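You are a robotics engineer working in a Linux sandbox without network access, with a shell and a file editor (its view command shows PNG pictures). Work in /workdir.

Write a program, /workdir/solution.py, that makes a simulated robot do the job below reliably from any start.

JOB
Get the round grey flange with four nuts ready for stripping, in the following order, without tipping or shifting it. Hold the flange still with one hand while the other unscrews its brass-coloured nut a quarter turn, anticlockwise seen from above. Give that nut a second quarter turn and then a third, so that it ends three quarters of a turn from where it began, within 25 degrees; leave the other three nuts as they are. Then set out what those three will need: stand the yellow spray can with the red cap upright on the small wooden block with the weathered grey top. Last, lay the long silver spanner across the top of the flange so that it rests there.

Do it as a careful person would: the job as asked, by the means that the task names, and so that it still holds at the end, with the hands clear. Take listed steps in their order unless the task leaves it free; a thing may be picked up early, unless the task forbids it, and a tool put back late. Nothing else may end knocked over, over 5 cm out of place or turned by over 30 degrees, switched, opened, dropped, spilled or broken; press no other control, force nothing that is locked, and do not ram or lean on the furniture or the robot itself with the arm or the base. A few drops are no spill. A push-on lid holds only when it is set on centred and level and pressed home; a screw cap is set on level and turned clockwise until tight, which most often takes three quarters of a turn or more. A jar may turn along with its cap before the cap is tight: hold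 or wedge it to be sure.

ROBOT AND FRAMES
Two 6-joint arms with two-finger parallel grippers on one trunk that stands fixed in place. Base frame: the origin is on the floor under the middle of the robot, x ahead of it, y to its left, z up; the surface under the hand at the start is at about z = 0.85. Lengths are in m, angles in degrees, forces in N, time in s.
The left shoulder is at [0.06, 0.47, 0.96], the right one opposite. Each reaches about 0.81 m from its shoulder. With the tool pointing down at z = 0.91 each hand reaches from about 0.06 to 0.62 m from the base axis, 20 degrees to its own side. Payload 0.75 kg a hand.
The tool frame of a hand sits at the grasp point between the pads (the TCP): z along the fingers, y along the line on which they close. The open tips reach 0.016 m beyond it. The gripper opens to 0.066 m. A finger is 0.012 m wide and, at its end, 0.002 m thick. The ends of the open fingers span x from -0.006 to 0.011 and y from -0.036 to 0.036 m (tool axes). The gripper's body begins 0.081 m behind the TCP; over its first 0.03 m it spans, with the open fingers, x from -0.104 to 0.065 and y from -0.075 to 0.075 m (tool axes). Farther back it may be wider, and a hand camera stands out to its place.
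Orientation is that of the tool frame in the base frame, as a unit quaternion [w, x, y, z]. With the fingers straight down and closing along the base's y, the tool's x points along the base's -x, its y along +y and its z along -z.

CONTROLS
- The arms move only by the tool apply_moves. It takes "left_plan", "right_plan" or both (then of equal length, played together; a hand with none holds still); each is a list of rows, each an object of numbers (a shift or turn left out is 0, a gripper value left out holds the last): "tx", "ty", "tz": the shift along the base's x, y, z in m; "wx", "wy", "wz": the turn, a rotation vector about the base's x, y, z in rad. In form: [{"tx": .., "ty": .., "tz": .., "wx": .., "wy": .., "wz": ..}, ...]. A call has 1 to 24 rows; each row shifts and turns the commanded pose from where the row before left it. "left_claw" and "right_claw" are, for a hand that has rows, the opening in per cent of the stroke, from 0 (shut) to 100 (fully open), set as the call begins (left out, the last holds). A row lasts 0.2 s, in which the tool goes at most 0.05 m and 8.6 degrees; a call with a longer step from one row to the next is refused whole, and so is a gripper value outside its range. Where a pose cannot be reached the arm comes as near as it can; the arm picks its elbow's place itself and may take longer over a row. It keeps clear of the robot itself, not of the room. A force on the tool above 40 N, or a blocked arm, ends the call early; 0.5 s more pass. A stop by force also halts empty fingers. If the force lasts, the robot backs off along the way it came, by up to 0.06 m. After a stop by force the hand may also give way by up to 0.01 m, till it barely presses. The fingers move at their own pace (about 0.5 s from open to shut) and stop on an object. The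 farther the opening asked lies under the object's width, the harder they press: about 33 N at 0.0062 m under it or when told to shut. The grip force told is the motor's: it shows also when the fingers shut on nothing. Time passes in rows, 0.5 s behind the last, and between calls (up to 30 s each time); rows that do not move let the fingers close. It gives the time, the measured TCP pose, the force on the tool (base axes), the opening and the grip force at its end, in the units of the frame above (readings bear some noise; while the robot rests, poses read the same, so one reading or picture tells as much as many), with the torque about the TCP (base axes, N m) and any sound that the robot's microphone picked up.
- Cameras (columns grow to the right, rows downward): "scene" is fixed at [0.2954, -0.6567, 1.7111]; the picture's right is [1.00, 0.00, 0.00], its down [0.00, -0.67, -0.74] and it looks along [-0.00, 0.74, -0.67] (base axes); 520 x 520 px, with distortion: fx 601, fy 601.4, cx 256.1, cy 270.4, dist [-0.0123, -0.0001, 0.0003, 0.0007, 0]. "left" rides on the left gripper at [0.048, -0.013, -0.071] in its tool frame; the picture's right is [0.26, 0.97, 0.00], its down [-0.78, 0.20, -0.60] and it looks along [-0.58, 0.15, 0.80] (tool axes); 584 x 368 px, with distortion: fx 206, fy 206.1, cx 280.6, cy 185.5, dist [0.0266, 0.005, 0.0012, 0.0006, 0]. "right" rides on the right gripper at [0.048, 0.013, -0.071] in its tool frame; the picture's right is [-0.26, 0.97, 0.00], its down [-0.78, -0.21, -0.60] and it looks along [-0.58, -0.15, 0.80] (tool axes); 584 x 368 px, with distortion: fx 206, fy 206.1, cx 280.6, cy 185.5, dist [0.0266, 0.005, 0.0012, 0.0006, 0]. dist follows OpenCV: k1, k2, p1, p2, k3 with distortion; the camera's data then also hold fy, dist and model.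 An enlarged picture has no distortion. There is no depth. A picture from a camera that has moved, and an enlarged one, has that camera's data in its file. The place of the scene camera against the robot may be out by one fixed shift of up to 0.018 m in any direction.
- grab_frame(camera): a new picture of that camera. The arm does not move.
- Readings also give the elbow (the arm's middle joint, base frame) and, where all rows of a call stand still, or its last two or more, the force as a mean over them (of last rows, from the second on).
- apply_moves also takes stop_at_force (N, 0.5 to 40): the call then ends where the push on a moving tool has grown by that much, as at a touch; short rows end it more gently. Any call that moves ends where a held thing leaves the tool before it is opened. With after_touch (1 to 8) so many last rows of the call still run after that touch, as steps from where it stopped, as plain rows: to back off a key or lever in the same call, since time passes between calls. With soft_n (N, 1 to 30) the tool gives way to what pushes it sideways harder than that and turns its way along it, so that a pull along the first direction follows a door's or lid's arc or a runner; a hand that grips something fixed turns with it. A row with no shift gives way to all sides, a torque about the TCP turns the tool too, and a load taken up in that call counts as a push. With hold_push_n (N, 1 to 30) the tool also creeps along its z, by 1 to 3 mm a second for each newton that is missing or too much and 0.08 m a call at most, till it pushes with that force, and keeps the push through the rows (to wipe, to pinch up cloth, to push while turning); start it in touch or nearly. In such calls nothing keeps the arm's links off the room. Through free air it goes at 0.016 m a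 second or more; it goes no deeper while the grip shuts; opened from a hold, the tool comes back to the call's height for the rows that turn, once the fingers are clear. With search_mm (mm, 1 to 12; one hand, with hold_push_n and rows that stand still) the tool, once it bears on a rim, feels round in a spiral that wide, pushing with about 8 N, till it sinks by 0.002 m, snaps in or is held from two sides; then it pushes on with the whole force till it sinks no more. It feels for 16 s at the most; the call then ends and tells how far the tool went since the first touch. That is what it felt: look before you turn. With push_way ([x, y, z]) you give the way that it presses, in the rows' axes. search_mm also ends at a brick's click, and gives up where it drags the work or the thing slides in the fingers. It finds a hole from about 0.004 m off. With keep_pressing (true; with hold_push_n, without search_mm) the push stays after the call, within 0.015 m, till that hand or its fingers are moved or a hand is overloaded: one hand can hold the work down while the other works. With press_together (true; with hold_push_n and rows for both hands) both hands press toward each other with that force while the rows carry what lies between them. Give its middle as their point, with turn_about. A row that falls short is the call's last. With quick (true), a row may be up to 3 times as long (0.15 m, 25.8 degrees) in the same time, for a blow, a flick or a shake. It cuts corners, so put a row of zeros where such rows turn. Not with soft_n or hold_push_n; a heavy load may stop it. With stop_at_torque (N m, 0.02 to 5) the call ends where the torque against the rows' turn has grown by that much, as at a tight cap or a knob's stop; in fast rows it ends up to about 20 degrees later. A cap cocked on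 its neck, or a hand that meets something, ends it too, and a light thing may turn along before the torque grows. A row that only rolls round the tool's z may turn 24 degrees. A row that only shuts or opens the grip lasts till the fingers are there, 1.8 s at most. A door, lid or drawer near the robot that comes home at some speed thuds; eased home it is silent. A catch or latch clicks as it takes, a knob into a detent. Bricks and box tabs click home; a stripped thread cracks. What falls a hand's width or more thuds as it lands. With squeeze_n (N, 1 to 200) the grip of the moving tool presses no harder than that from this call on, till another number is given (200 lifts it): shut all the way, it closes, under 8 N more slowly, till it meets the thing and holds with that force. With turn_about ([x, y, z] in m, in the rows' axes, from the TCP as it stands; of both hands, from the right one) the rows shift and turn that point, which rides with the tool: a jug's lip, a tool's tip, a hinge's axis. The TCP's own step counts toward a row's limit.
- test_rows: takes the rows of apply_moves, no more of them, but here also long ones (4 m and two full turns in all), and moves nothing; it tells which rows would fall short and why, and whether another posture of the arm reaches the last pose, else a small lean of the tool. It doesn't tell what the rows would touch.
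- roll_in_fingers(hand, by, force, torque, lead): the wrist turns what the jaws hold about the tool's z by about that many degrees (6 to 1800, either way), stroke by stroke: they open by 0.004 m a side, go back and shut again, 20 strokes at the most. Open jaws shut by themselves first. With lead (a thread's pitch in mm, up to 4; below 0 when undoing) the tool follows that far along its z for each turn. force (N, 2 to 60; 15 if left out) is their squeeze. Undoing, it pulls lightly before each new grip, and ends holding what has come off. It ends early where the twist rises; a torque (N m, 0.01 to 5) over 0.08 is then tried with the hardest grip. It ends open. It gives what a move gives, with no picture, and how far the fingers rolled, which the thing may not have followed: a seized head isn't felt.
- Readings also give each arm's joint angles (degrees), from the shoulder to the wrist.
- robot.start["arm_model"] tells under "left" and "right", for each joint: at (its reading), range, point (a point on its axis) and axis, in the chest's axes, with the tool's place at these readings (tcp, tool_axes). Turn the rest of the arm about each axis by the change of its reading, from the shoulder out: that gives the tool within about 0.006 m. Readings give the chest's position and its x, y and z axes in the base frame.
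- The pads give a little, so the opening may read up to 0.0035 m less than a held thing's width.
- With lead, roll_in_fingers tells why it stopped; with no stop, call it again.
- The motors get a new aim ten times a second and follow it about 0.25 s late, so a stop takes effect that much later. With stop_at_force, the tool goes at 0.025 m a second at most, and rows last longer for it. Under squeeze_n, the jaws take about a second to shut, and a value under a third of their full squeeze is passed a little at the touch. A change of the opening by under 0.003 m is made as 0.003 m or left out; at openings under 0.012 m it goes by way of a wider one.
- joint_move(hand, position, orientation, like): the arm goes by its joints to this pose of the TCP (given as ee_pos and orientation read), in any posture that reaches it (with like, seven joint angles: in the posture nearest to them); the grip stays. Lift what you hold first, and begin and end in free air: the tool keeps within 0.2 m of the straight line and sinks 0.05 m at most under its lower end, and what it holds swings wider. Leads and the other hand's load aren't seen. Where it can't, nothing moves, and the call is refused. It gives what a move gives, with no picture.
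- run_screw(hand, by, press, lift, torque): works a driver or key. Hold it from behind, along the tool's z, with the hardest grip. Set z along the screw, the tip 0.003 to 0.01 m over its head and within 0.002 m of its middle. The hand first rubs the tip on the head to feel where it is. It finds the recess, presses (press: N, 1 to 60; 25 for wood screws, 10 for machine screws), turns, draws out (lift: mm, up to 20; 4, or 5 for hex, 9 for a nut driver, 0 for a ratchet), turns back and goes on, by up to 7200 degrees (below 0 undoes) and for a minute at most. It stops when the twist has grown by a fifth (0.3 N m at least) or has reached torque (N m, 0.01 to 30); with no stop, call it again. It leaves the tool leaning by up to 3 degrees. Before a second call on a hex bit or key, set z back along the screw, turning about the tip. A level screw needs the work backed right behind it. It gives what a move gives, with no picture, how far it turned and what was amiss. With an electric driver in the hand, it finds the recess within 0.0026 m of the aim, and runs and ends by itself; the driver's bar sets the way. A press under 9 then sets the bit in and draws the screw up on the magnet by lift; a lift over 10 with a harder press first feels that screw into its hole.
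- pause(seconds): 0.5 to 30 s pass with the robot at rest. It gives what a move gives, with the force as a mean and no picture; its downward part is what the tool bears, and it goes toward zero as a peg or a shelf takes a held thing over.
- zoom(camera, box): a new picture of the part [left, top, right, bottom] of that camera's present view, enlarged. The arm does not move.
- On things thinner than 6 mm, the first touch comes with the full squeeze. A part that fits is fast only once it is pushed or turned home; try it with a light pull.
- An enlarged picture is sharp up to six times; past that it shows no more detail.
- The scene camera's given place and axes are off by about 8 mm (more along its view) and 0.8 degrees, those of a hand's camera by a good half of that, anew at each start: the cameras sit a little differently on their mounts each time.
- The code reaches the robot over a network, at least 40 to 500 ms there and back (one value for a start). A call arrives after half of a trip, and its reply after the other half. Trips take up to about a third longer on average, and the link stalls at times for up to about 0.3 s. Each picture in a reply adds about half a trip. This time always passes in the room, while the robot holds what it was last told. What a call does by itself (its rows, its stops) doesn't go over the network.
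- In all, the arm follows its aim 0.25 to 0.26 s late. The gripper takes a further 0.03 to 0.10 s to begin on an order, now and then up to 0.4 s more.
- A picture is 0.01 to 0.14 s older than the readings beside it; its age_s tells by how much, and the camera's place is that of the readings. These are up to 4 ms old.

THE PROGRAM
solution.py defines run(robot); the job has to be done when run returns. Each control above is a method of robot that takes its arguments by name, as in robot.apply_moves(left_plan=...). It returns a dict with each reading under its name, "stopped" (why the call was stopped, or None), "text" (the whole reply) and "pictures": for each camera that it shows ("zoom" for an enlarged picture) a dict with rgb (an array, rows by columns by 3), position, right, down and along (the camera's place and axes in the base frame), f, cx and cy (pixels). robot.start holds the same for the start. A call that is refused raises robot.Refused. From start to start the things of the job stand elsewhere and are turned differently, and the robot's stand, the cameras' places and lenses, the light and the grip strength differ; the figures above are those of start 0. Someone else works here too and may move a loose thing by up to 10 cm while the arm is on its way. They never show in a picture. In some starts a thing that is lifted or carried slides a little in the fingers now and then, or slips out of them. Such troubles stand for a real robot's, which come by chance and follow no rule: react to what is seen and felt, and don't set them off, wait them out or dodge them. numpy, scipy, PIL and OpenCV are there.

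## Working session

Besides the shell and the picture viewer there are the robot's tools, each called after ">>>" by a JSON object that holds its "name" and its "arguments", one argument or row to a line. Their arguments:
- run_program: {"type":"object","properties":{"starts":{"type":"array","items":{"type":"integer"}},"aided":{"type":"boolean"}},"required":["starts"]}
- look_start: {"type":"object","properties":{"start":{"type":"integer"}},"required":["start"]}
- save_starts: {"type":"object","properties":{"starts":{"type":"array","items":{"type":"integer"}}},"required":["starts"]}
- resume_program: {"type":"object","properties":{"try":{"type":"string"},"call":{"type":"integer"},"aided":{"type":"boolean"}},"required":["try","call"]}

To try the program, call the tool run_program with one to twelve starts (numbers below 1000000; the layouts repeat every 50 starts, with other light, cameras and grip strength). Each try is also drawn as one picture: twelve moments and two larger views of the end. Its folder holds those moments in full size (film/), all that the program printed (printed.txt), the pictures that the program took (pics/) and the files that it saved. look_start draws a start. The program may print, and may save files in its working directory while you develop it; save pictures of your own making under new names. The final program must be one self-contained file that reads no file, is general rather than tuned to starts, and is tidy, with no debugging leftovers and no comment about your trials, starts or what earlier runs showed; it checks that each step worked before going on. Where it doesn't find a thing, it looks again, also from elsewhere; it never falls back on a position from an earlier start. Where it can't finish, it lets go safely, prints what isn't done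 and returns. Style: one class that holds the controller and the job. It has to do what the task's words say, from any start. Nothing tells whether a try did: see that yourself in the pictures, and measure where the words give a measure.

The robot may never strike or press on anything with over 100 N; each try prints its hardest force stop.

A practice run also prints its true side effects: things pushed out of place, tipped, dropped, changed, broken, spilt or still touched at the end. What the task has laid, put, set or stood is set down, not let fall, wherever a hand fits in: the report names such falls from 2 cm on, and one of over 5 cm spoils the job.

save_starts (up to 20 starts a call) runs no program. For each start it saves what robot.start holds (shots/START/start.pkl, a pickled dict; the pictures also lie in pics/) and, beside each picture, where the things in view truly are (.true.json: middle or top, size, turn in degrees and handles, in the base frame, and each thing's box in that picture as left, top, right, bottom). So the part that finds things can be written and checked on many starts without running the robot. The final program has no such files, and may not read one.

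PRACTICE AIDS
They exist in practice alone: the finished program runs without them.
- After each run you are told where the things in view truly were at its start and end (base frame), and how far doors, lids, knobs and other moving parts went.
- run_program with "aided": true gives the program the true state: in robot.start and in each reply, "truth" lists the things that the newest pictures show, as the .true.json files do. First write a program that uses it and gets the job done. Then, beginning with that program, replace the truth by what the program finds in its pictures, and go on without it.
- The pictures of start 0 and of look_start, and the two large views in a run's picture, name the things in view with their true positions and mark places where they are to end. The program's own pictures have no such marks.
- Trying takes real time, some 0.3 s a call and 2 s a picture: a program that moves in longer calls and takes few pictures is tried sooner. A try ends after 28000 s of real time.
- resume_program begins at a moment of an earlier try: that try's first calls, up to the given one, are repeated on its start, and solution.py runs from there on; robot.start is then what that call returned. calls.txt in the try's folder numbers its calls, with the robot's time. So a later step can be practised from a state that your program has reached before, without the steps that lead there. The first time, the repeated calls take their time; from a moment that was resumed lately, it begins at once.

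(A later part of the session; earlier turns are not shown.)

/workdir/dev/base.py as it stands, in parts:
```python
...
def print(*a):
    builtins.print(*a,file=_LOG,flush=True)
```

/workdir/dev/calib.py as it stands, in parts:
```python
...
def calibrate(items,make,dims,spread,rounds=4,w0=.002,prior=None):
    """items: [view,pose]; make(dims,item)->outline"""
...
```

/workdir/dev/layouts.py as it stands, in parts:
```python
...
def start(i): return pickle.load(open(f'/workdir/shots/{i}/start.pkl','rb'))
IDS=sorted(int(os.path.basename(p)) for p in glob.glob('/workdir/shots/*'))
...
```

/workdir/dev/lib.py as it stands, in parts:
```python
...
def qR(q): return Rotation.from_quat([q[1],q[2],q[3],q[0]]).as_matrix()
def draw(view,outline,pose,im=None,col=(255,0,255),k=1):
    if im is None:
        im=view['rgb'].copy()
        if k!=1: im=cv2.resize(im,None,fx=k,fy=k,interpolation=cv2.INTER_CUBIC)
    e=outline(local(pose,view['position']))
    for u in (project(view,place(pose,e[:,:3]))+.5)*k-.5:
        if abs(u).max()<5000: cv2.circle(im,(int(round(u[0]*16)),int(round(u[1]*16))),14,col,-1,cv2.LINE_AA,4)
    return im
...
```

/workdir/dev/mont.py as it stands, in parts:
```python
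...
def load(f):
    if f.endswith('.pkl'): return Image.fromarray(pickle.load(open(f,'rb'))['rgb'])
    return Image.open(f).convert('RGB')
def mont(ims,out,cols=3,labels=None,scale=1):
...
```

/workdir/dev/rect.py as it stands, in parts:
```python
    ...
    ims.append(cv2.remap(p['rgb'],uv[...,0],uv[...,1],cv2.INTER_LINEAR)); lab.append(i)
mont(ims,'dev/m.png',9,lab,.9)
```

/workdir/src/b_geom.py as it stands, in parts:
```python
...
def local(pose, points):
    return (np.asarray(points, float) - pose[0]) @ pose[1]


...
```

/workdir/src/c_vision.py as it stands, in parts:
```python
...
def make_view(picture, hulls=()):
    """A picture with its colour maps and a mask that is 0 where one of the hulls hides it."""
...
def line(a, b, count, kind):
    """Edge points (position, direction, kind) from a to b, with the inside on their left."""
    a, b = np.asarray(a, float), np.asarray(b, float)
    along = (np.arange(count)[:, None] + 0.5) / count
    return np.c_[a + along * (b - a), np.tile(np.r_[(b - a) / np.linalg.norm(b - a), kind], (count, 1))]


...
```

```bash
cd /workdir && cat dev/lib.py dev/base.py dev/e4.py dev/layouts.py dev/mont.py dev/calib.py
```

```text
import sys,types,glob,pickle,json,os
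sys.path.insert(0,'/workdir/dev')
from mont import mont
def build(parts=None):
    fs=sorted(glob.glob('/workdir/src/*.py'))
    return ''.join(open(f).read() for f in fs if parts is None or os.path.basename(f)[0] in parts)
S=types.ModuleType('S'); exec(compile(build(),'solution','exec'),S.__dict__)
globals().update({k:v for k,v in S.__dict__.items() if not k.startswith('__')})
np.set_printoptions(precision=4,suppress=True,linewidth=200)
def qR(q): return Rotation.from_quat([q[1],q[2],q[3],q[0]]).as_matrix()
def draw(view,outline,pose,im=None,col=(255,0,255),k=1):
    if im is None:
        im=view['rgb'].copy()
        if k!=1: im=cv2.resize(im,None,fx=k,fy=k,interpolation=cv2.INTER_CUBIC)
    e=outline(local(pose,view['position']))
    for u in (project(view,place(pose,e[:,:3]))+.5)*k-.5:
        if abs(u).max()<5000: cv2.circle(im,(int(round(u[0]*16)),int(round(u[1]*16))),14,col,-1,cv2.LINE_AA,4)
    return im
TN=dict(flange='bolted pipe flange',can='rust remover',block='weathered block',spanner='bench spanner',beam='pine trial beam')
import numpy as np, cv2, pickle, time
from scipy.spatial.transform import Rotation as Rot
from PIL import Image
np.set_printoptions(precision=4, suppress=True, linewidth=200)
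def qR(q): return Rot.from_quat([q[1],q[2],q[3],q[0]]).as_matrix()
def Rq(R):
    x,y,z,w=Rot.from_matrix(R).as_quat(); return [float(w),float(x),float(y),float(z)]
def pose_R(az,pitch,roll=0.):
    """az: heading (deg), pitch: 90 = straight down, 0 = level"""
    R=np.diag([-1.,1,-1])
    return Rot.from_euler('z',az,degrees=True).as_matrix()@Rot.from_euler('y',pitch-90,degrees=True).as_matrix()@R@Rot.from_euler('z',roll,degrees=True).as_matrix()
def project(pic,P):
    P=np.asarray(P,float); d=P-pic['position']
    x=d@pic['right'];y=d@pic['down'];z=d@pic['along']
    x=x/z;y=y/z
    k=pic.get('dist')
    if k is not None:
        r2=x*x+y*y; g=1+k[0]*r2+k[1]*r2*r2+k[4]*r2**3
        x,y=x*g+2*k[2]*x*y+k[3]*(r2+2*x*x), y*g+k[2]*(r2+2*y*y)+2*k[3]*x*y
    return np.stack([pic['f']*x+pic['cx'],pic.get('fy',pic['f'])*y+pic['cy']],-1)
class B:
    def __init__(s,robot):
        s.r=robot; s.last=robot.start; s.log=[]
        s.cmd={h:(np.array(s.last[h+'_ee_pos']),qR(s.last[h+'_orientation'])) for h in('left','right')}
        s.cams=dict(robot.start['pictures']); s.n=0
    def pose(s,h): return np.array(s.last[h+'_ee_pos']),qR(s.last[h+'_orientation'])
    def show(s,h,tag=''):
        p,R=s.pose(h); c,C=s.cmd[h]
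        print(tag,'t',s.last['t'],h,'p',p,'err',(p-c)*1000,'rot',Rot.from_matrix(R@C.T).as_rotvec(degrees=True).round(1),'F',s.last[h+'_force'],'M',s.last[h+'_moment'],'gap',s.last[h+'_finger_gap'],s.last[h+'_gripper_force'],'q',s.last[h+'_joint angles'],'stop',s.last['stopped'])
    def rows(s,h,p,R,step=.04,ang=8):
        c,C=s.cmd[h]; d=np.asarray(p)-c; w=Rot.from_matrix(R@C.T).as_rotvec()
        n=int(max(1,np.ceil(np.linalg.norm(d)/step),np.ceil(np.degrees(np.linalg.norm(w))/ang)))
        return [dict(zip(('tx','ty','tz','wx','wy','wz'),map(float,np.r_[d,w]/n))) for _ in range(n)]
    def go(s,h,p,R,step=.04,ang=8,**kw):
        rows=s.rows(h,p,R,step,ang)
        for i in range(0,len(rows),24):
            s.last=s.r.apply_moves(**{h+'_plan':rows[i:i+24]},**kw)
        s.cmd[h]=(np.asarray(p,float),R); return s.last
    def grip(s,h,pc,**kw):
        s.last=s.r.apply_moves(**{h+'_plan':[{'tx':0}],h+'_claw':pc},**kw); return s.last
    def save(s,name,pic):
        pic=dict(pic); pic['state']={k:v for k,v in s.last.items() if k not in('pictures','text')}
        pickle.dump(pic,open(name+'.pkl','wb'))
    def grab(s,cam,name=None):
        s.g=s.r.grab_frame(camera=cam); pic=s.g['pictures'][cam]; s.cams[cam]=pic
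        if name: s.save(name,pic)
        return pic
    def zoom(s,cam,box,name=None):
        r=s.r.zoom(camera=cam,box=[int(b) for b in box]); pic=r['pictures']['zoom']
        if name: s.save(name,pic)
        return pic
    def zoom_at(s,cam,P,rad,name=None):
        c=s.cams[cam]; u=project(c,P); h=rad*c['f']/np.linalg.norm(np.asarray(P)-c['position'])
        H,W=c['rgb'].shape[:2]
        return s.zoom(cam,[max(0,u[0]-h),max(0,u[1]-h),min(W,u[0]+h),min(H,u[1]+h)],name)
    def truth(s,name):
        for t in s.r.start['truth']['things'] if isinstance(s.r.start['truth'],dict) else s.r.start['truth']:
            if t['name']==name: return t
SH={'left':np.array([.06,.47,.96]),'right':np.array([.06,-.47,.96])}
def polar(h,az,r,z): return np.array([SH[h][0]+r*np.cos(np.radians(az)),SH[h][1]+r*np.sin(np.radians(az)),z])
def to_polar(h,p):
    d=np.asarray(p)-SH[h]; return np.degrees(np.arctan2(d[1],d[0])),np.hypot(d[0],d[1])
import builtins
_LOG=open('log.txt','w') if __name__!='base' else None
def print(*a):
    builtins.print(*a,file=_LOG,flush=True)
def run(robot):
    s=B(robot); rng=np.random.default_rng(int(abs(robot.start['left_ee_pos'][1])*1e4))
    TR={t['name']:t for t in robot.start['truth']}; pickle.dump(TR,open('truth.pkl','wb'))
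    T=lambda n:np.array(TR[n]['centre'])
    f=T('bolted pipe flange'); nut=T('brass flange nut'); can=T('rust remover'); blk=T('weathered block'); sp=T('bench spanner')
    for n,P,r in (('flange',f+[0,0,.01],.11),('can',can,.16),('block',blk,.12),('spanner',sp,.17)):
        s.zoom_at('scene',P,r,'s_'+n)
    def view(h,name,P=None,rad=None):
        s.go(h,*s.cmd[h]); s.grab(h,name)
        if P is not None: s.zoom_at(h,P,rad,name+'_z')
    h='left'
    s.zoom(h,[160,60,420,220],'l_tips'); s.zoom('right',[140,60,400,220],'r_tips')
    az,D=to_polar(h,nut); lean=np.clip((D-.56)/.2*57+3,0,25)
    R=pose_R(az+rng.uniform(-30,30),90-lean)
    s.go(h,[f[0]-.06,f[1]+.04,1.06],pose_R(az,75)); view(h,'l_f0')
    R=pose_R(az+rng.uniform(-30,30),90-lean-5)
    s.go(h,nut+[0,0,.07]-.01*R[:,2],R); view(h,'l_f1',nut,.04)
    s.go(h,nut+[0,0,.045],R); view(h,'l_f2',nut,.04)
    s.go(h,[f[0]-.08,f[1]+.06,1.08],pose_R(az,75))
    yaw=(TR['bench spanner']['yaw']-to_polar(h,sp)[0]+90)%180-90+to_polar(h,sp)[0]
    R=pose_R(yaw,80)
    s.go(h,sp+[0,0,.2]+.05*R[:,0],R); view(h,'l_s0')
    s.go(h,sp+[0,0,.06],R); view(h,'l_s1')
    s.go(h,sp+[0,0,.25],R)
    az,D=to_polar(h,blk)
    s.go(h,polar(h,az,D-.2,1.1),pose_R(az,65)); view(h,'l_b0',blk,.12)
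    s.go(h,polar(h,-10,.3,1.15),pose_R(-10,80))
    h='right'
    a0,r0=to_polar(h,s.pose(h)[0]); az,D=to_polar(h,can)
    s.go(h,polar(h,a0,.33,1.25),pose_R(a0,60))
    s.go(h,polar(h,az,D-.06,1.2),pose_R(az,55)); view(h,'r_c0')
    s.go(h,polar(h,az,D-.065,1.125),pose_R(az,40)); view(h,'r_c1',can+[0,0,.08],.08)
    s.go(h,polar(h,az,D-.05,1.22),pose_R(az,50))
    az,D=to_polar(h,blk)
    s.go(h,polar(h,az,max(.35,D-.1),1.17),pose_R(az,65)); view(h,'r_b0')
    az,D=to_polar(h,f); u=(f-SH[h])[:2]/D; lat=np.cross(u,(can-SH[h])[:2])
    if abs(lat)>.115:
        s.go(h,polar(h,az,.45,1.22),pose_R(az,45))
        s.go(h,polar(h,az,min(.68,D-.14),1.04),pose_R(az,45)); view(h,'r_f0')
        s.grip(h,0); pitch=np.clip(22+(.86-D)*250,22,55)
        s.go(h,polar(h,az,D-.085,.97),pose_R(az,pitch,rng.uniform(-30,30))); view(h,'r_f1')
        s.grab('scene','s_end')
        s.go(h,polar(h,az,.45,1.22),pose_R(az,45))
import pickle, json, numpy as np, os, glob
def truth(i):
    T={}
    for c in ('left','right','scene'):
        for t in json.load(open(f'/workdir/shots/{i}/pics/000_{c}.true.json'))['things']:
            T[t['name']]=t
    return T
def start(i): return pickle.load(open(f'/workdir/shots/{i}/start.pkl','rb'))
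IDS=sorted(int(os.path.basename(p)) for p in glob.glob('/workdir/shots/*'))
if __name__=='__main__':
  SL=np.array([.06,.47]);SR=np.array([.06,-.47])
  for i in IDS:
    T=truth(i); g=lambda n:np.array(T[n]['centre'][:2]) if n in T else np.full(2,np.nan)
    f,n,c,b,s=[g(k) for k in ['bolted pipe flange','brass flange nut','rust remover','weathered block','bench spanner']]
    N=np.linalg.norm
    u=(f-SR)/N(f-SR); v=np.array([-u[1],u[0]])
    print(f"{i:2d} f{f} DR {N(f-SR):.3f} DL {N(f-SL):.3f} nut L {N(n-SL):.3f} R {N(n-SR):.3f} nut(u,v) {(n-f)@u:6.3f} {(n-f)@v:6.3f}| can r {N(c-SR):.2f} lat {(c-SR)@v:6.3f} | blk R {N(b-SR):.2f} L {N(b-SL):.2f} lat {(b-SR)@v:6.3f} df {N(b-f):.2f} dc {N(b-c):.2f}| sp L {N(s-SL):.2f} df {N(s-f):.2f}| nail {g('outer nail')} {T['bolted pipe flange']['foot_top_z']}")
import sys, pickle, numpy as np
from PIL import Image, ImageDraw
def load(f):
    if f.endswith('.pkl'): return Image.fromarray(pickle.load(open(f,'rb'))['rgb'])
    return Image.open(f).convert('RGB')
def mont(ims,out,cols=3,labels=None,scale=1):
    ims=[Image.fromarray(i) if isinstance(i,np.ndarray) else i for i in ims]
    if scale!=1: ims=[i.resize((int(i.width*scale),int(i.height*scale)),Image.LANCZOS) for i in ims]
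    w=max(i.width for i in ims);h=max(i.height for i in ims); rows=-(-len(ims)//cols)
    M=Image.new('RGB',(w*min(cols,len(ims)),h*rows))
    for k,i in enumerate(ims):
        M.paste(i,((k%cols)*w,(k//cols)*h))
        if labels:
            d=ImageDraw.Draw(M); d.rectangle([(k%cols)*w,(k//cols)*h,(k%cols)*w+6*len(str(labels[k]))+6,(k//cols)*h+13],fill=(0,0,0)); d.text(((k%cols)*w+3,(k//cols)*h+1),str(labels[k]),fill=(255,255,0))
    M.save(out)
if __name__=='__main__':
    out,cols,scale=sys.argv[1],int(sys.argv[2]),float(sys.argv[3]); fs=sys.argv[4:]
    mont([load(f) for f in fs],out,cols,['/'.join(f.split('/')[-3:]).replace('runs/','').replace('pics/','') for f in fs],scale)
from lib import *
from scipy.optimize import least_squares
from scipy.sparse import lil_matrix
def targets(v,outline,pose,w=None):
    eye=local(pose,v['position']); e=outline(eye); px=project(v,place(pose,e[:,:3]))
    al=project(v,place(pose,e[:,:3]+1e-4*e[:,3:6]))-px; n=al[:,::-1]*[-1,1]/np.linalg.norm(al,axis=1,keepdims=True)
    sc=v['f']/np.linalg.norm(place(pose,e[:,:3]).mean(0)-v['position'])
    off,st=find_edges(v,px,n,e[:,6:],max(1.5,(w or .001)*sc)); st=st*(sample(v['clear'],px[None])[0]>.99)
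    return eye,px+off[:,None]*n,n,st,sc
def calibrate(items,make,dims,spread,rounds=4,w0=.002,prior=None):
    """items: [view,pose]; make(dims,item)->outline"""
    keys=list(dims); anchor=[it[1] for it in items]
    for r in range(rounds):
        T=[targets(it[0],make(dims,it),it[1],w0*.7**r) for it in items]
        def res(x):
            d=dict(zip(keys,x[:len(keys)])); out=[]
            for i,(it,(eye,tg,n,st,sc)) in enumerate(zip(items,T)):
                p=nudged(it[1],x[len(keys)+6*i:][:6]); px=project(it[0],place(p,make(d,it)(eye)[:,:3]))
                out.append(((px-tg)*n).sum(1)*st/max(1,sc*.0004))
                out.append(np.r_[p[0]-anchor[i][0],rotvec(p[1]@anchor[i][1].T)]/np.r_[spread[:3],np.radians(spread[3:])]*.5)
            out.append((x[:len(keys)]-np.array([dims[k] for k in keys]))/.01)
            return np.concatenate(out)
        x0=np.r_[[dims[k] for k in keys],np.zeros(6*len(items))]; sp=lil_matrix((len(res(x0)),len(x0)),dtype=int); sp[:,:len(keys)]=1; row=0
        for i,t in enumerate(T): sp[row:row+len(t[1])+6,len(keys)+6*i:len(keys)+6*i+6]=1; row+=len(t[1])+6
        s=least_squares(res,x0,loss='soft_l1',f_scale=.7,x_scale=np.r_[np.full(len(keys),.001),np.tile([.001]*3+[.01]*3,len(items))],jac_sparsity=sp,diff_step=None,max_nfev=25,tr_options=dict(atol=1e-9,btol=1e-9))
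        dims=dict(zip(keys,s.x[:len(keys)]))
        for i,it in enumerate(items): it[1]=nudged(it[1],s.x[len(keys)+6*i:][:6])
    print({k:round(float(v),4) for k,v in dims.items()},'rms',np.median(np.abs(s.fun)))
    return dims
L=lambda r,n:pickle.load(open(f'/workdir/runs/006_start{r}/{n}.pkl','rb'))
def hand_view(p,h):
    st=p['state']; pose=np.array(st[h+'_ee_pos']),qR(st[h+'_orientation'])
    return make_view(p,[place(pose,finger_corners(s,st[h+'_finger_gap'])) for s in(1,-1)])
```

View /workdir/start0/pics/000_scene.png

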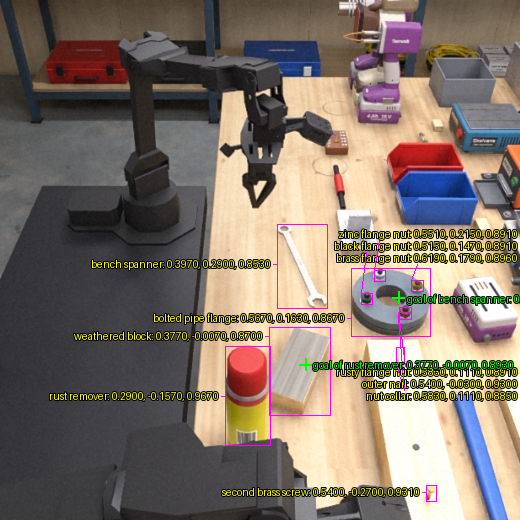

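```bash
cd /workdir && ls runs/006_start8 runs/006_start8/film && python3 dev/layouts.py && python3 - <<'E'
import json
for t in json.load(open('shots/0/pics/000_scene.true.json'))['things']: print(t)
E
```

```text
runs/006_start8:
calls.txt
film
film.png
l_b0.pkl
l_b0_z.pkl
l_f0.pkl
l_f1.pkl
l_f1_z.pkl
l_f2.pkl
l_f2_z.pkl
l_s0.pkl
l_s1.pkl
l_tips.pkl
log.txt
pics
printed.txt
r_b0.pkl
r_c0.pkl
r_c1.pkl
r_c1_z.pkl
r_tips.pkl
s_block.pkl
s_can.pkl
s_flange.pkl
s_spanner.pkl
solution.py
truth.pkl

runs/006_start8/film:
00_0s.png
01_6s.png
02_12s.png
03_12s.png
04_19s.png
05_26s.png
06_31s.png
07_37s.png
08_43s.png
09_43s.png
10_48s.png
11_49s.png
 0 f[0.567 0.163] DR 0.811 DL 0.593 nut L 0.630 R 0.857 nut(u,v)  0.045 -0.031| can r 0.39 lat  0.016 | blk R 0.56 L 0.57 lat  0.042 df 0.25 dc 0.17| sp L 0.38 df 0.21| nail [ 0.54 -0.03] [0.85, 0.884]
 1 f[0.533 0.185] DR 0.808 DL 0.552 nut L 0.565 R 0.861 nut(u,v)  0.054 -0.006| can r 0.44 lat -0.150 | blk R 0.47 L 0.58 lat  0.049 df 0.34 dc 0.21| sp L 0.30 df 0.32| nail [ 0.54 -0.03] [0.85, 0.884]
 2 f[0.49  0.148] DR 0.753 DL 0.537 nut L 0.572 R 0.795 nut(u,v)  0.041 -0.035| can r 0.32 lat -0.130 | blk R 0.48 L 0.55 lat  0.080 df 0.29 dc 0.27| sp L 0.25 df 0.31| nail [ 0.54 -0.03] [0.85, 0.884]
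 3 f[0.458 0.18 ] DR 0.762 DL 0.492 nut L 0.546 R 0.759 nut(u,v) -0.005 -0.053| can r 0.33 lat -0.134 | blk R 0.55 L 0.60 lat -0.055 df 0.22 dc 0.26| sp L 0.26 df 0.30| nail [nan nan] [0.85, 0.884]
 4 f[0.499 0.142] DR 0.753 DL 0.548 nut L 0.564 R 0.700 nut(u,v) -0.053 -0.012| can r 0.40 lat -0.212 | blk R 0.43 L 0.60 lat  0.054 df 0.33 dc 0.28| sp L 0.27 df 0.33| nail [ 0.54 -0.03] [0.85, 0.884]
 5 f[0.514 0.183] DR 0.795 DL 0.537 nut L 0.590 R 0.811 nut(u,v)  0.014 -0.052| can r 0.34 lat -0.117 | blk R 0.48 L 0.56 lat  0.062 df 0.33 dc 0.24| sp L 0.27 df 0.38| nail [0.54 0.02] [0.85, 0.884]
 6 f[0.546 0.139] DR 0.779 DL 0.588 nut L 0.569 R 0.729 nut(u,v) -0.051  0.017| can r 0.41 lat -0.084 | blk R 0.62 L 0.51 lat  0.087 df 0.19 dc 0.27| sp L 0.25 df 0.35| nail [ 0.54 -0.03] [0.85, 0.884]
 7 f[0.553 0.119] DR 0.768 DL 0.605 nut L 0.599 R 0.715 nut(u,v) -0.054  0.005| can r 0.43 lat -0.129 | blk R 0.51 L 0.65 lat -0.014 df 0.26 dc 0.15| sp L 0.28 df 0.34| nail [ 0.54 -0.03] [0.85, 0.884]
 8 f[0.499 0.189] DR 0.792 DL 0.521 nut L 0.558 R 0.834 nut(u,v)  0.041 -0.035| can r 0.37 lat -0.104 | blk R 0.51 L 0.59 lat -0.009 df 0.28 dc 0.19| sp L 0.29 df 0.30| nail [0.54 0.02] [0.85, 0.884]
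 9 f[0.386 0.037] DR 0.603 DL 0.542 nut L 0.490 R 0.608 nut(u,v)  0.003  0.054| can r 0.36 lat -0.115 | blk R 0.45 L 0.65 lat -0.045 df 0.17 dc 0.13| sp L 0.35 df 0.24| nail [ 0.54 -0.03] [0.85, 0.884]
10 f[0.548 0.163] DR 0.799 DL 0.577 nut L 0.598 R 0.751 nut(u,v) -0.049 -0.024| can r 0.43 lat -0.172 | blk R 0.56 L 0.58 lat  0.025 df 0.24 dc 0.26| sp L 0.23 df 0.35| nail [ 0.54 -0.03] [0.85, 0.884]
11 f[0.54  0.247] DR 0.863 DL 0.529 nut L 0.537 R 0.917 nut(u,v)  0.054  0.004| can r 0.42 lat -0.130 | blk R 0.57 L 0.52 lat  0.049 df 0.30 dc 0.25| sp L 0.32 df 0.21| nail [nan nan] [0.85, 0.884]
12 f[0.472 0.181] DR 0.770 DL 0.503 nut L 0.499 R 0.824 nut(u,v)  0.054  0.005| can r 0.38 lat -0.056 | blk R 0.57 L 0.49 lat  0.065 df 0.22 dc 0.22| sp L 0.29 df 0.27| nail [nan nan] [0.85, 0.884]
13 f[0.535 0.148] DR 0.779 DL 0.574 nut L 0.537 R 0.816 nut(u,v)  0.036  0.040| can r 0.34 lat -0.182 | blk R 0.50 L 0.55 lat  0.082 df 0.30 dc 0.34| sp L 0.25 df 0.33| nail [ 0.54 -0.03] [0.85, 0.884]
14 f[0.587 0.143] DR 0.808 DL 0.620 nut L 0.598 R 0.757 nut(u,v) -0.051  0.017| can r 0.34 lat -0.007 | blk R 0.50 L 0.54 lat  0.127 df 0.35 dc 0.20| sp L 0.31 df 0.34| nail [ 0.54 -0.03] [0.85, 0.884]
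15 f[0.578 0.026] DR 0.717 DL 0.682 nut L 0.631 R 0.697 nut(u,v) -0.022  0.050| can r 0.35 lat -0.154 | blk R 0.43 L 0.65 lat  0.066 df 0.30 dc 0.25| sp L 0.41 df 0.28| nail [ 0.59 -0.18] [0.85, 0.884]
16 f[0.562 0.113] DR 0.769 DL 0.616 nut L 0.567 R 0.786 nut(u,v)  0.015  0.051| can r 0.47 lat -0.145 | blk R 0.36 L 0.75 lat -0.048 df 0.41 dc 0.13| sp L 0.35 df 0.28| nail [ 0.59 -0.08] [0.85, 0.884]
17 f[0.555 0.09 ] DR 0.747 DL 0.624 nut L 0.641 R 0.698 nut(u,v) -0.050 -0.019| can r 0.34 lat -0.126 | blk R 0.53 L 0.59 lat  0.063 df 0.23 dc 0.28| sp L 0.36 df 0.29| nail [ 0.59 -0.08] [0.85, 0.884]
18 f[0.356 0.203] DR 0.735 DL 0.399 nut L 0.360 R 0.715 nut(u,v) -0.022  0.049| can r 0.39 lat -0.191 | blk R 0.57 L 0.57 lat -0.105 df 0.20 dc 0.24| sp L 0.30 df 0.29| nail [nan nan] [0.85, 0.884]
19 f[0.513 0.204] DR 0.812 DL 0.525 nut L 0.537 R 0.866 nut(u,v)  0.054 -0.006| can r 0.44 lat -0.191 | blk R 0.38 L 0.69 lat -0.041 df 0.44 dc 0.15| sp L 0.34 df 0.20| nail [ 0.54 -0.03] [0.85, 0.884]
20 f[0.501 0.177] DR 0.783 DL 0.529 nut L 0.582 R 0.776 nut(u,v) -0.009 -0.053| can r 0.39 lat -0.159 | blk R 0.54 L 0.64 lat -0.068 df 0.26 dc 0.20| sp L 0.35 df 0.20| nail [ 0.59 -0.08] [0.85, 0.884]
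21 f[0.508 0.176] DR 0.786 DL 0.536 nut L 0.528 R 0.839 nut(u,v)  0.052  0.012| can r 0.40 lat -0.204 | blk R 0.40 L 0.68 lat -0.038 df 0.39 dc 0.18| sp L 0.29 df 0.29| nail [ 0.59 -0.03] [0.85, 0.884]
22 f[0.465 0.145] DR 0.736 DL 0.519 nut L 0.515 R 0.684 nut(u,v) -0.052  0.012| can r 0.34 lat -0.067 | blk R 0.47 L 0.71 lat -0.112 df 0.30 dc 0.13| sp L 0.30 df 0.23| nail [ 0.54 -0.03] [0.85, 0.884]
23 f[0.558 0.23 ] DR 0.859 DL 0.553 nut L 0.503 R 0.871 nut(u,v)  0.010  0.053| can r 0.32 lat -0.063 | blk R 0.61 L 0.52 lat  0.055 df 0.26 dc 0.31| sp L 0.37 df 0.25| nail [nan nan] [0.85, 0.884]
24 f[0.404 0.142] DR 0.702 DL 0.475 nut L 0.455 R 0.755 nut(u,v)  0.053  0.010| can r 0.34 lat -0.205 | blk R 0.45 L 0.58 lat  0.013 df 0.25 dc 0.28| sp L 0.25 df 0.23| nail [ 0.54 -0.03] [0.85, 0.884]
25 f[0.496 0.142] DR 0.751 DL 0.546 nut L 0.599 R 0.759 nut(u,v)  0.006 -0.053| can r 0.51 lat -0.108 | blk R 0.45 L 0.57 lat  0.073 df 0.32 dc 0.19| sp L 0.39 df 0.18| nail [ 0.54 -0.03] [0.85, 0.884]
26 f[0.558 0.193] DR 0.829 DL 0.570 nut L 0.622 R 0.820 nut(u,v) -0.011 -0.053| can r 0.37 lat -0.092 | blk R 0.62 L 0.52 lat  0.061 df 0.22 dc 0.30| sp L 0.31 df 0.26| nail [0.59 0.02] [0.85, 0.884]
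27 f[0.463 0.129] DR 0.722 DL 0.528 nut L 0.582 R 0.710 nut(u,v) -0.014 -0.053| can r 0.45 lat -0.067 | blk R 0.49 L 0.54 lat  0.076 df 0.25 dc 0.15| sp L 0.29 df 0.31| nail [ 0.54 -0.03] [0.85, 0.884]
28 f[0.535 0.136] DR 0.770 DL 0.581 nut L 0.559 R 0.817 nut(u,v)  0.047  0.026| can r 0.34 lat -0.193 | blk R 0.54 L 0.56 lat  0.054 df 0.24 dc 0.35| sp L 0.30 df 0.33| nail [ 0.59 -0.08] [0.85, 0.884]
29 f[0.56  0.141] DR 0.790 DL 0.599 nut L 0.621 R 0.742 nut(u,v) -0.048 -0.025| can r 0.33 lat -0.150 | blk R 0.41 L 0.65 lat  0.029 df 0.38 dc 0.21| sp L 0.31 df 0.29| nail [ 0.54 -0.03] [0.85, 0.884]
30 f[0.569 0.101] DR 0.765 DL 0.629 nut L 0.588 R 0.796 nut(u,v)  0.030  0.045| can r 0.39 lat -0.163 | blk R 0.49 L 0.57 lat  0.101 df 0.31 dc 0.29| sp L 0.32 df 0.35| nail [ 0.59 -0.08] [0.85, 0.884]
31 f[0.327 0.114] DR 0.642 DL 0.445 nut L 0.399 R 0.689 nut(u,v)  0.047  0.028| can r 0.35 lat -0.132 | blk R 0.50 L 0.60 lat -0.086 df 0.17 dc 0.17| sp L 0.26 df 0.31| nail [nan nan] [0.85, 0.884]
32 f[0.573 0.121] DR 0.783 DL 0.620 nut L 0.641 R 0.835 nut(u,v)  0.052 -0.013| can r 0.34 lat -0.072 | blk R 0.53 L 0.53 lat  0.131 df 0.30 dc 0.27| sp L 0.35 df 0.28| nail [ 0.54 -0.03] [0.85, 0.884]
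33 f[0.422 0.135] DR 0.705 DL 0.493 nut L 0.483 R 0.657 nut(u,v) -0.049  0.023| can r 0.34 lat -0.122 | blk R 0.51 L 0.66 lat -0.104 df 0.23 dc 0.18| sp L 0.27 df 0.22| nail [ 0.59 -0.08] [0.85, 0.884]
34 f[0.486 0.212] DR 0.804 DL 0.498 nut L 0.502 R 0.858 nut(u,v)  0.054 -0.001| can r 0.34 lat -0.177 | blk R 0.47 L 0.63 lat -0.042 df 0.34 dc 0.23| sp L 0.39 df 0.16| nail [ 0.54 -0.03] [0.85, 0.884]
{'name': 'bolted pipe flange', 'centre': [0.567, 0.163, 0.867], 'size': [0.15, 0.15, 0.034], 'yaw': -118.0, 'tilt': 0, 'foot_top_z': [0.85, 0.884], 'box': [351, 268, 430, 336]}
{'name': 'brass flange nut', 'centre': [0.619, 0.179, 0.896], 'handles': [[0.619, 0.179, 0.896]], 'moves': 'turns', 'axis': [0.0, 0.0, 1.0], 'pivot': [0.619, 0.179, 0.895], 'now': 1080.0, 'shut_open': [0.0, 1440.0], 'box': [411, 280, 423, 291]}
{'name': 'rust remover', 'centre': [0.29, -0.157, 0.967], 'size': [0.06, 0.06, 0.235], 'yaw': -124.0, 'tilt': 0, 'foot_top_z': [0.85, 1.085], 'box': [225, 346, 270, 445]}
{'name': 'weathered block', 'centre': [0.377, -0.007, 0.87], 'size': [0.15, 0.07, 0.04], 'yaw': 68.0, 'tilt': 0, 'foot_top_z': [0.85, 0.89], 'box': [269, 327, 330, 415]}
{'name': 'bench spanner', 'centre': [0.397, 0.29, 0.853], 'size': [0.268, 0.039, 0.007], 'yaw': -76.0, 'tilt': 0, 'foot_top_z': [0.85, 0.857], 'box': [277, 224, 327, 308]}
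{'name': 'black flange nut', 'centre': [0.515, 0.147, 0.891], 'handles': [[0.515, 0.147, 0.891]], 'moves': 'turns', 'axis': [0.0, 0.0, 1.0], 'pivot': [0.515, 0.147, 0.89], 'now': -0.0, 'shut_open': [0.0, 1440.0], 'box': [361, 293, 372, 304]}
{'name': 'impact wrench socket', 'centre': [0.568, -0.622, 1.087], 'moves': 'turns', 'axis': [-1.0, 0.03, 0.0], 'pivot': [0.59, -0.622, 1.087], 'now': 0.0, 'shut_open': [0.0, 360.0]}
{'name': 'zinc flange nut', 'centre': [0.551, 0.215, 0.891], 'handles': [[0.551, 0.215, 0.891]], 'moves': 'turns', 'axis': [0.0, 0.0, 1.0], 'pivot': [0.551, 0.215, 0.89], 'now': -0.0, 'shut_open': [0.0, 1440.0], 'box': [374, 270, 385, 281]}
{'name': 'first brass screw', 'centre': [0.54, -0.35, 0.931], 'moves': 'slides', 'axis': [0.0, 0.0, -1.0], 'now': 0.0, 'shut_open': [0.0, 0.029]}
{'name': 'trigger', 'centre': [0.641, -0.516, 1.029], 'handles': [[0.635, -0.516, 1.029]], 'moves': 'slides', 'axis': [1.0, 0.02, 0.0], 'now': -0.0, 'shut_open': [0.0, 0.008]}
{'name': 'rusty flange nut', 'centre': [0.583, 0.111, 0.891], 'handles': [[0.583, 0.111, 0.891]], 'moves': 'turns', 'axis': [0.0, 0.0, 1.0], 'pivot': [0.583, 0.111, 0.89], 'now': -0.0, 'shut_open': [0.0, 1440.0], 'box': [399, 307, 411, 319]}
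{'name': 'outer nail', 'centre': [0.54, -0.03, 0.93], 'moves': 'slides', 'axis': [0.0, 0.0, -1.0], 'now': 0.0, 'shut_open': [0.0, 0.03], 'box': [396, 347, 404, 362]}
{'name': 'nut collar', 'centre': [0.583, 0.111, 0.885], 'moves': 'slides', 'axis': [0.0, 0.0, 1.0], 'now': -0.0, 'shut_open': [-0.001, 0.009], 'box': [398, 312, 411, 319]}
{'name': 'second brass screw', 'centre': [0.54, -0.27, 0.931], 'moves': 'slides', 'axis': [0.0, 0.0, -1.0], 'now': 0.0, 'shut_open': [0.0, 0.029], 'box': [426, 485, 436, 501]}
{'name': 'trigger', 'centre': [0.641, -0.624, 1.029], 'handles': [[0.635, -0.624, 1.029]], 'moves': 'slides', 'axis': [1.0, -0.03, 0.0], 'now': -0.0, 'shut_open': [0.0, 0.008]}
{'name': 'cordless riveter', 'centre': [0.65, -0.515, 1.012], 'size': [0.253, 0.072, 0.195], 'yaw': -179.0, 'tilt': 180, 'foot_top_z': [0.915, 1.109], 'handles': [[0.678, -0.515, 0.995]]}
```

```bash
cd /workdir && python3 dev/mont.py dev/m.png 2 1.2 runs/006_start8/l_tips.pkl runs/006_start8/r_tips.pkl runs/006_start17/l_tips.pkl runs/006_start17/r_f1.pkl runs/006_start10/l_f2.pkl runs/006_start10/l_f2_z.pkl
```

```text
(no output)
```

View /workdir/dev/m.png

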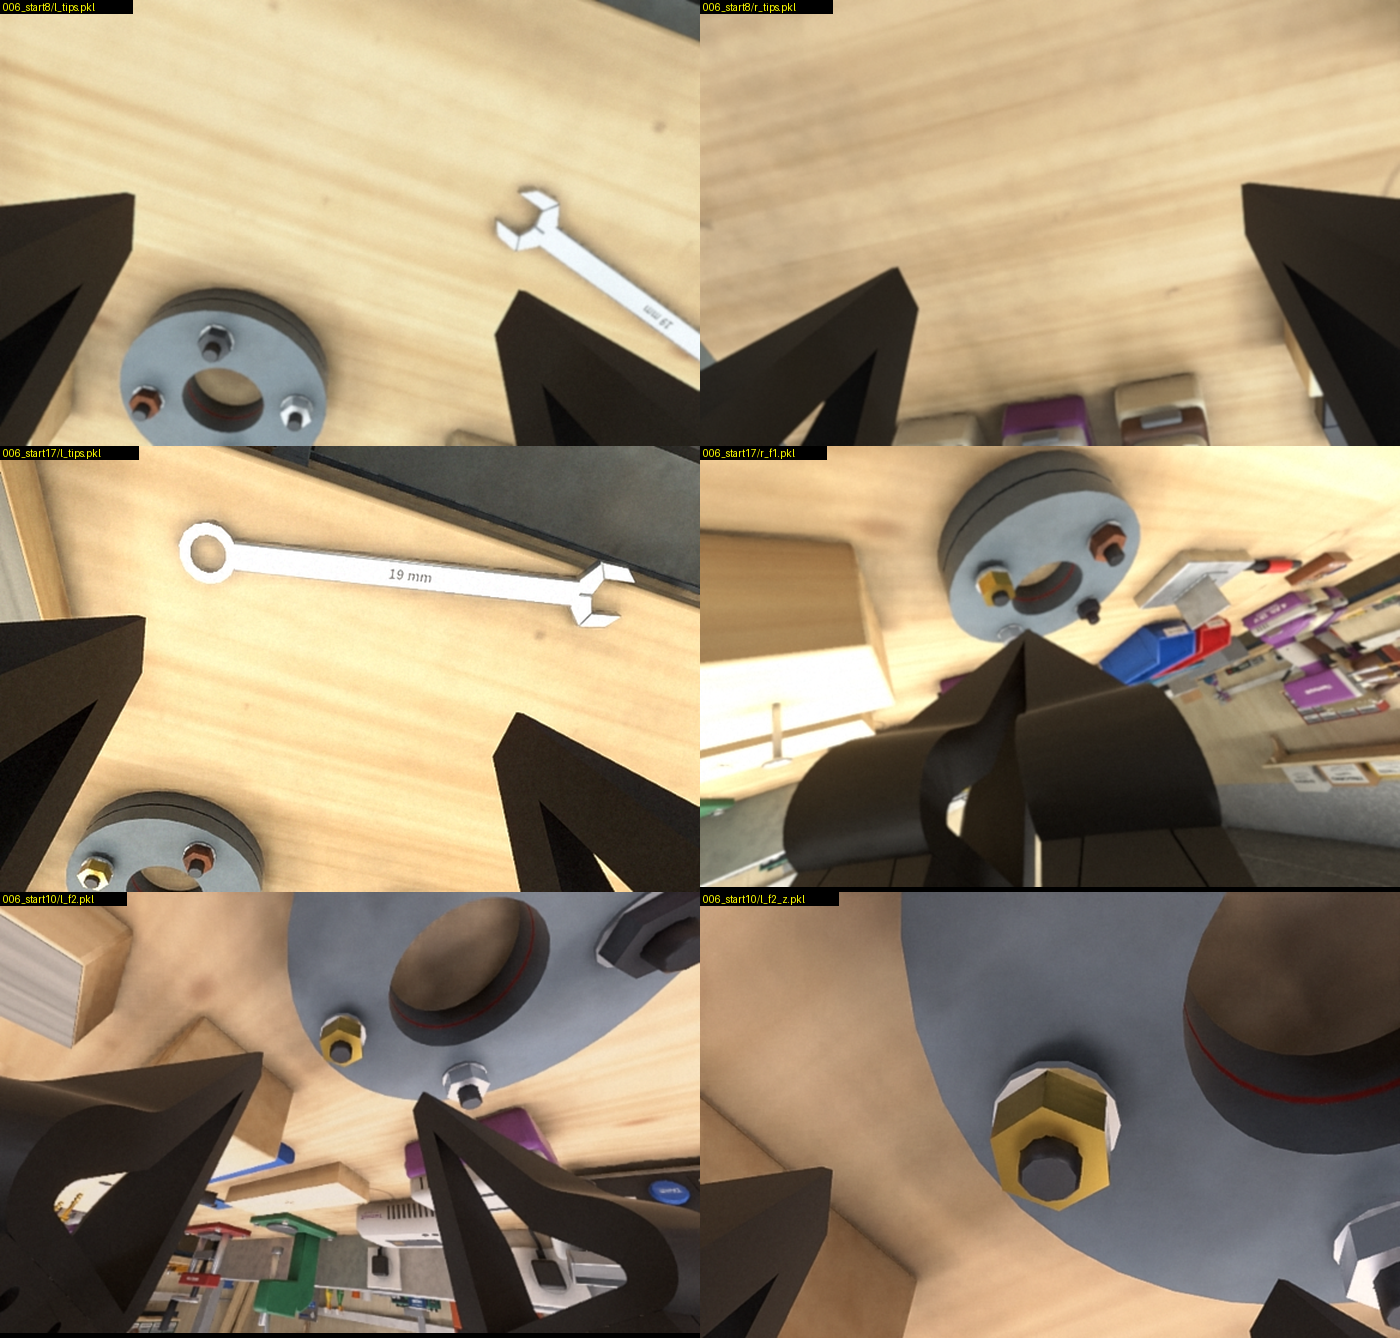

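```bash
cd /workdir && cat > dev/t_tips.py <<'E'
from calib import *
from layouts import start,IDS
def make(d,it):
    gap=it[2]
    def outline(eye):
        parts=[]
        for s in (1,-1):
            a=np.array([d['xa'],s*(gap/2+d['y0']),TIP_Z]); b=np.array([d['xb'],s*(gap/2+d['y0']),TIP_Z]); c=a+[0,s*d['t'],0]
            pts=[c+[d['ox'],s*d['oy'],-.025],c,a,b,b+[d['ix'],s*d['iy'],-.025]]
            segs=[(pts[0],pts[1],12),(pts[2],pts[3],8),(pts[3],pts[4],12)]
            for p,q,n in segs:
                parts.append(line(p,q,n,DARKER) if s*SG>0 else line(q,p,n,DARKER))
        return np.vstack(parts)
    return outline
SG=1
dims=dict(xa=.0085,xb=-.0015,y0=0.,t=.001,ox=.009,oy=.007,ix=-.010,iy=.001)
items=[];ims=[]
for i in IDS:
    st=start(i)
    for h in ('left','right'):
        v=make_view(st['pictures'][h]); pose=np.array(st[h+'_ee_pos']),qR(st[h+'_orientation'])
        it=[v,pose,st[h+'_finger_gap'],pose,i,h]
        if not items:
            for SG in (1,-1): print(SG,fit(v,make(dims,it),pose,[.005]*3+[.1]*3,.005)[1])
            SG=max((1,-1),key=lambda g:(globals().update(SG=g),fit(v,make(dims,it),pose,[.005]*3+[.1]*3,.005)[1])[1]); print('SG',SG)
        it[1],sup,_=fit(v,make(dims,it),pose,[.005]*3+[.1]*3,.005)
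        if sup>.5: items.append(it)
print(len(items))
for k in range(2):
    dims=calibrate(items,make,dims,[.005]*3+[.1]*3,rounds=3,w0=.001)
    off=np.array([local(it[3],it[1][0]) for it in items]); print(off.mean(0)*1000,off.std(0)*1000)
    for h in ('left','right'):
        o=off[[it[5]==h for it in items]]; print(h,o.mean(0)*1000,o.std(0)*1000)
for it in items[:6]:
    im=draw(it[0],make(dims,it),it[1],k=3)[240:750,420:1320]; ims.append(im)
mont(ims,'dev/m.png',2)
E
cd dev && sed -i "s#'dev/m.png'#'/workdir/dev/m.png'#" t_tips.py && time python3 t_tips.py
```

```text
1 0.5
-1 0.20572012791446118
SG 1
1 0.5827635295115681
-1 0.04835943050671209
SG 1
58
{'xa': 0.0084, 'xb': -0.0009, 'y0': -0.0003, 't': 0.0031, 'ox': 0.0051, 'oy': 0.0106, 'ix': -0.0091, 'iy': 0.0025} rms 0.07189554101442397
[-0.5082 -0.0976 -0.1361] [3.2448 3.0281 3.7981]
left [-0.4306 -0.0454 -0.1331] [2.8261 3.3192 3.7682]
right [-0.5757 -0.1432 -0.1387] [3.5684 2.7486 3.8239]
{'xa': 0.0085, 'xb': -0.0009, 'y0': -0.0003, 't': 0.003, 'ox': 0.0051, 'oy': 0.0105, 'ix': -0.009, 'iy': 0.0025} rms 0.06232350609387179
[-0.5082 -0.0977 -0.134 ] [3.2407 3.0255 3.8002]
left [-0.4307 -0.0475 -0.1306] [2.8222 3.3181 3.7704]
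right [-0.5757 -0.1414 -0.1369] [3.5641 2.7446 3.826 ]
real	0m12.474s
user	0m12.158s
sys	0m0.389s
```

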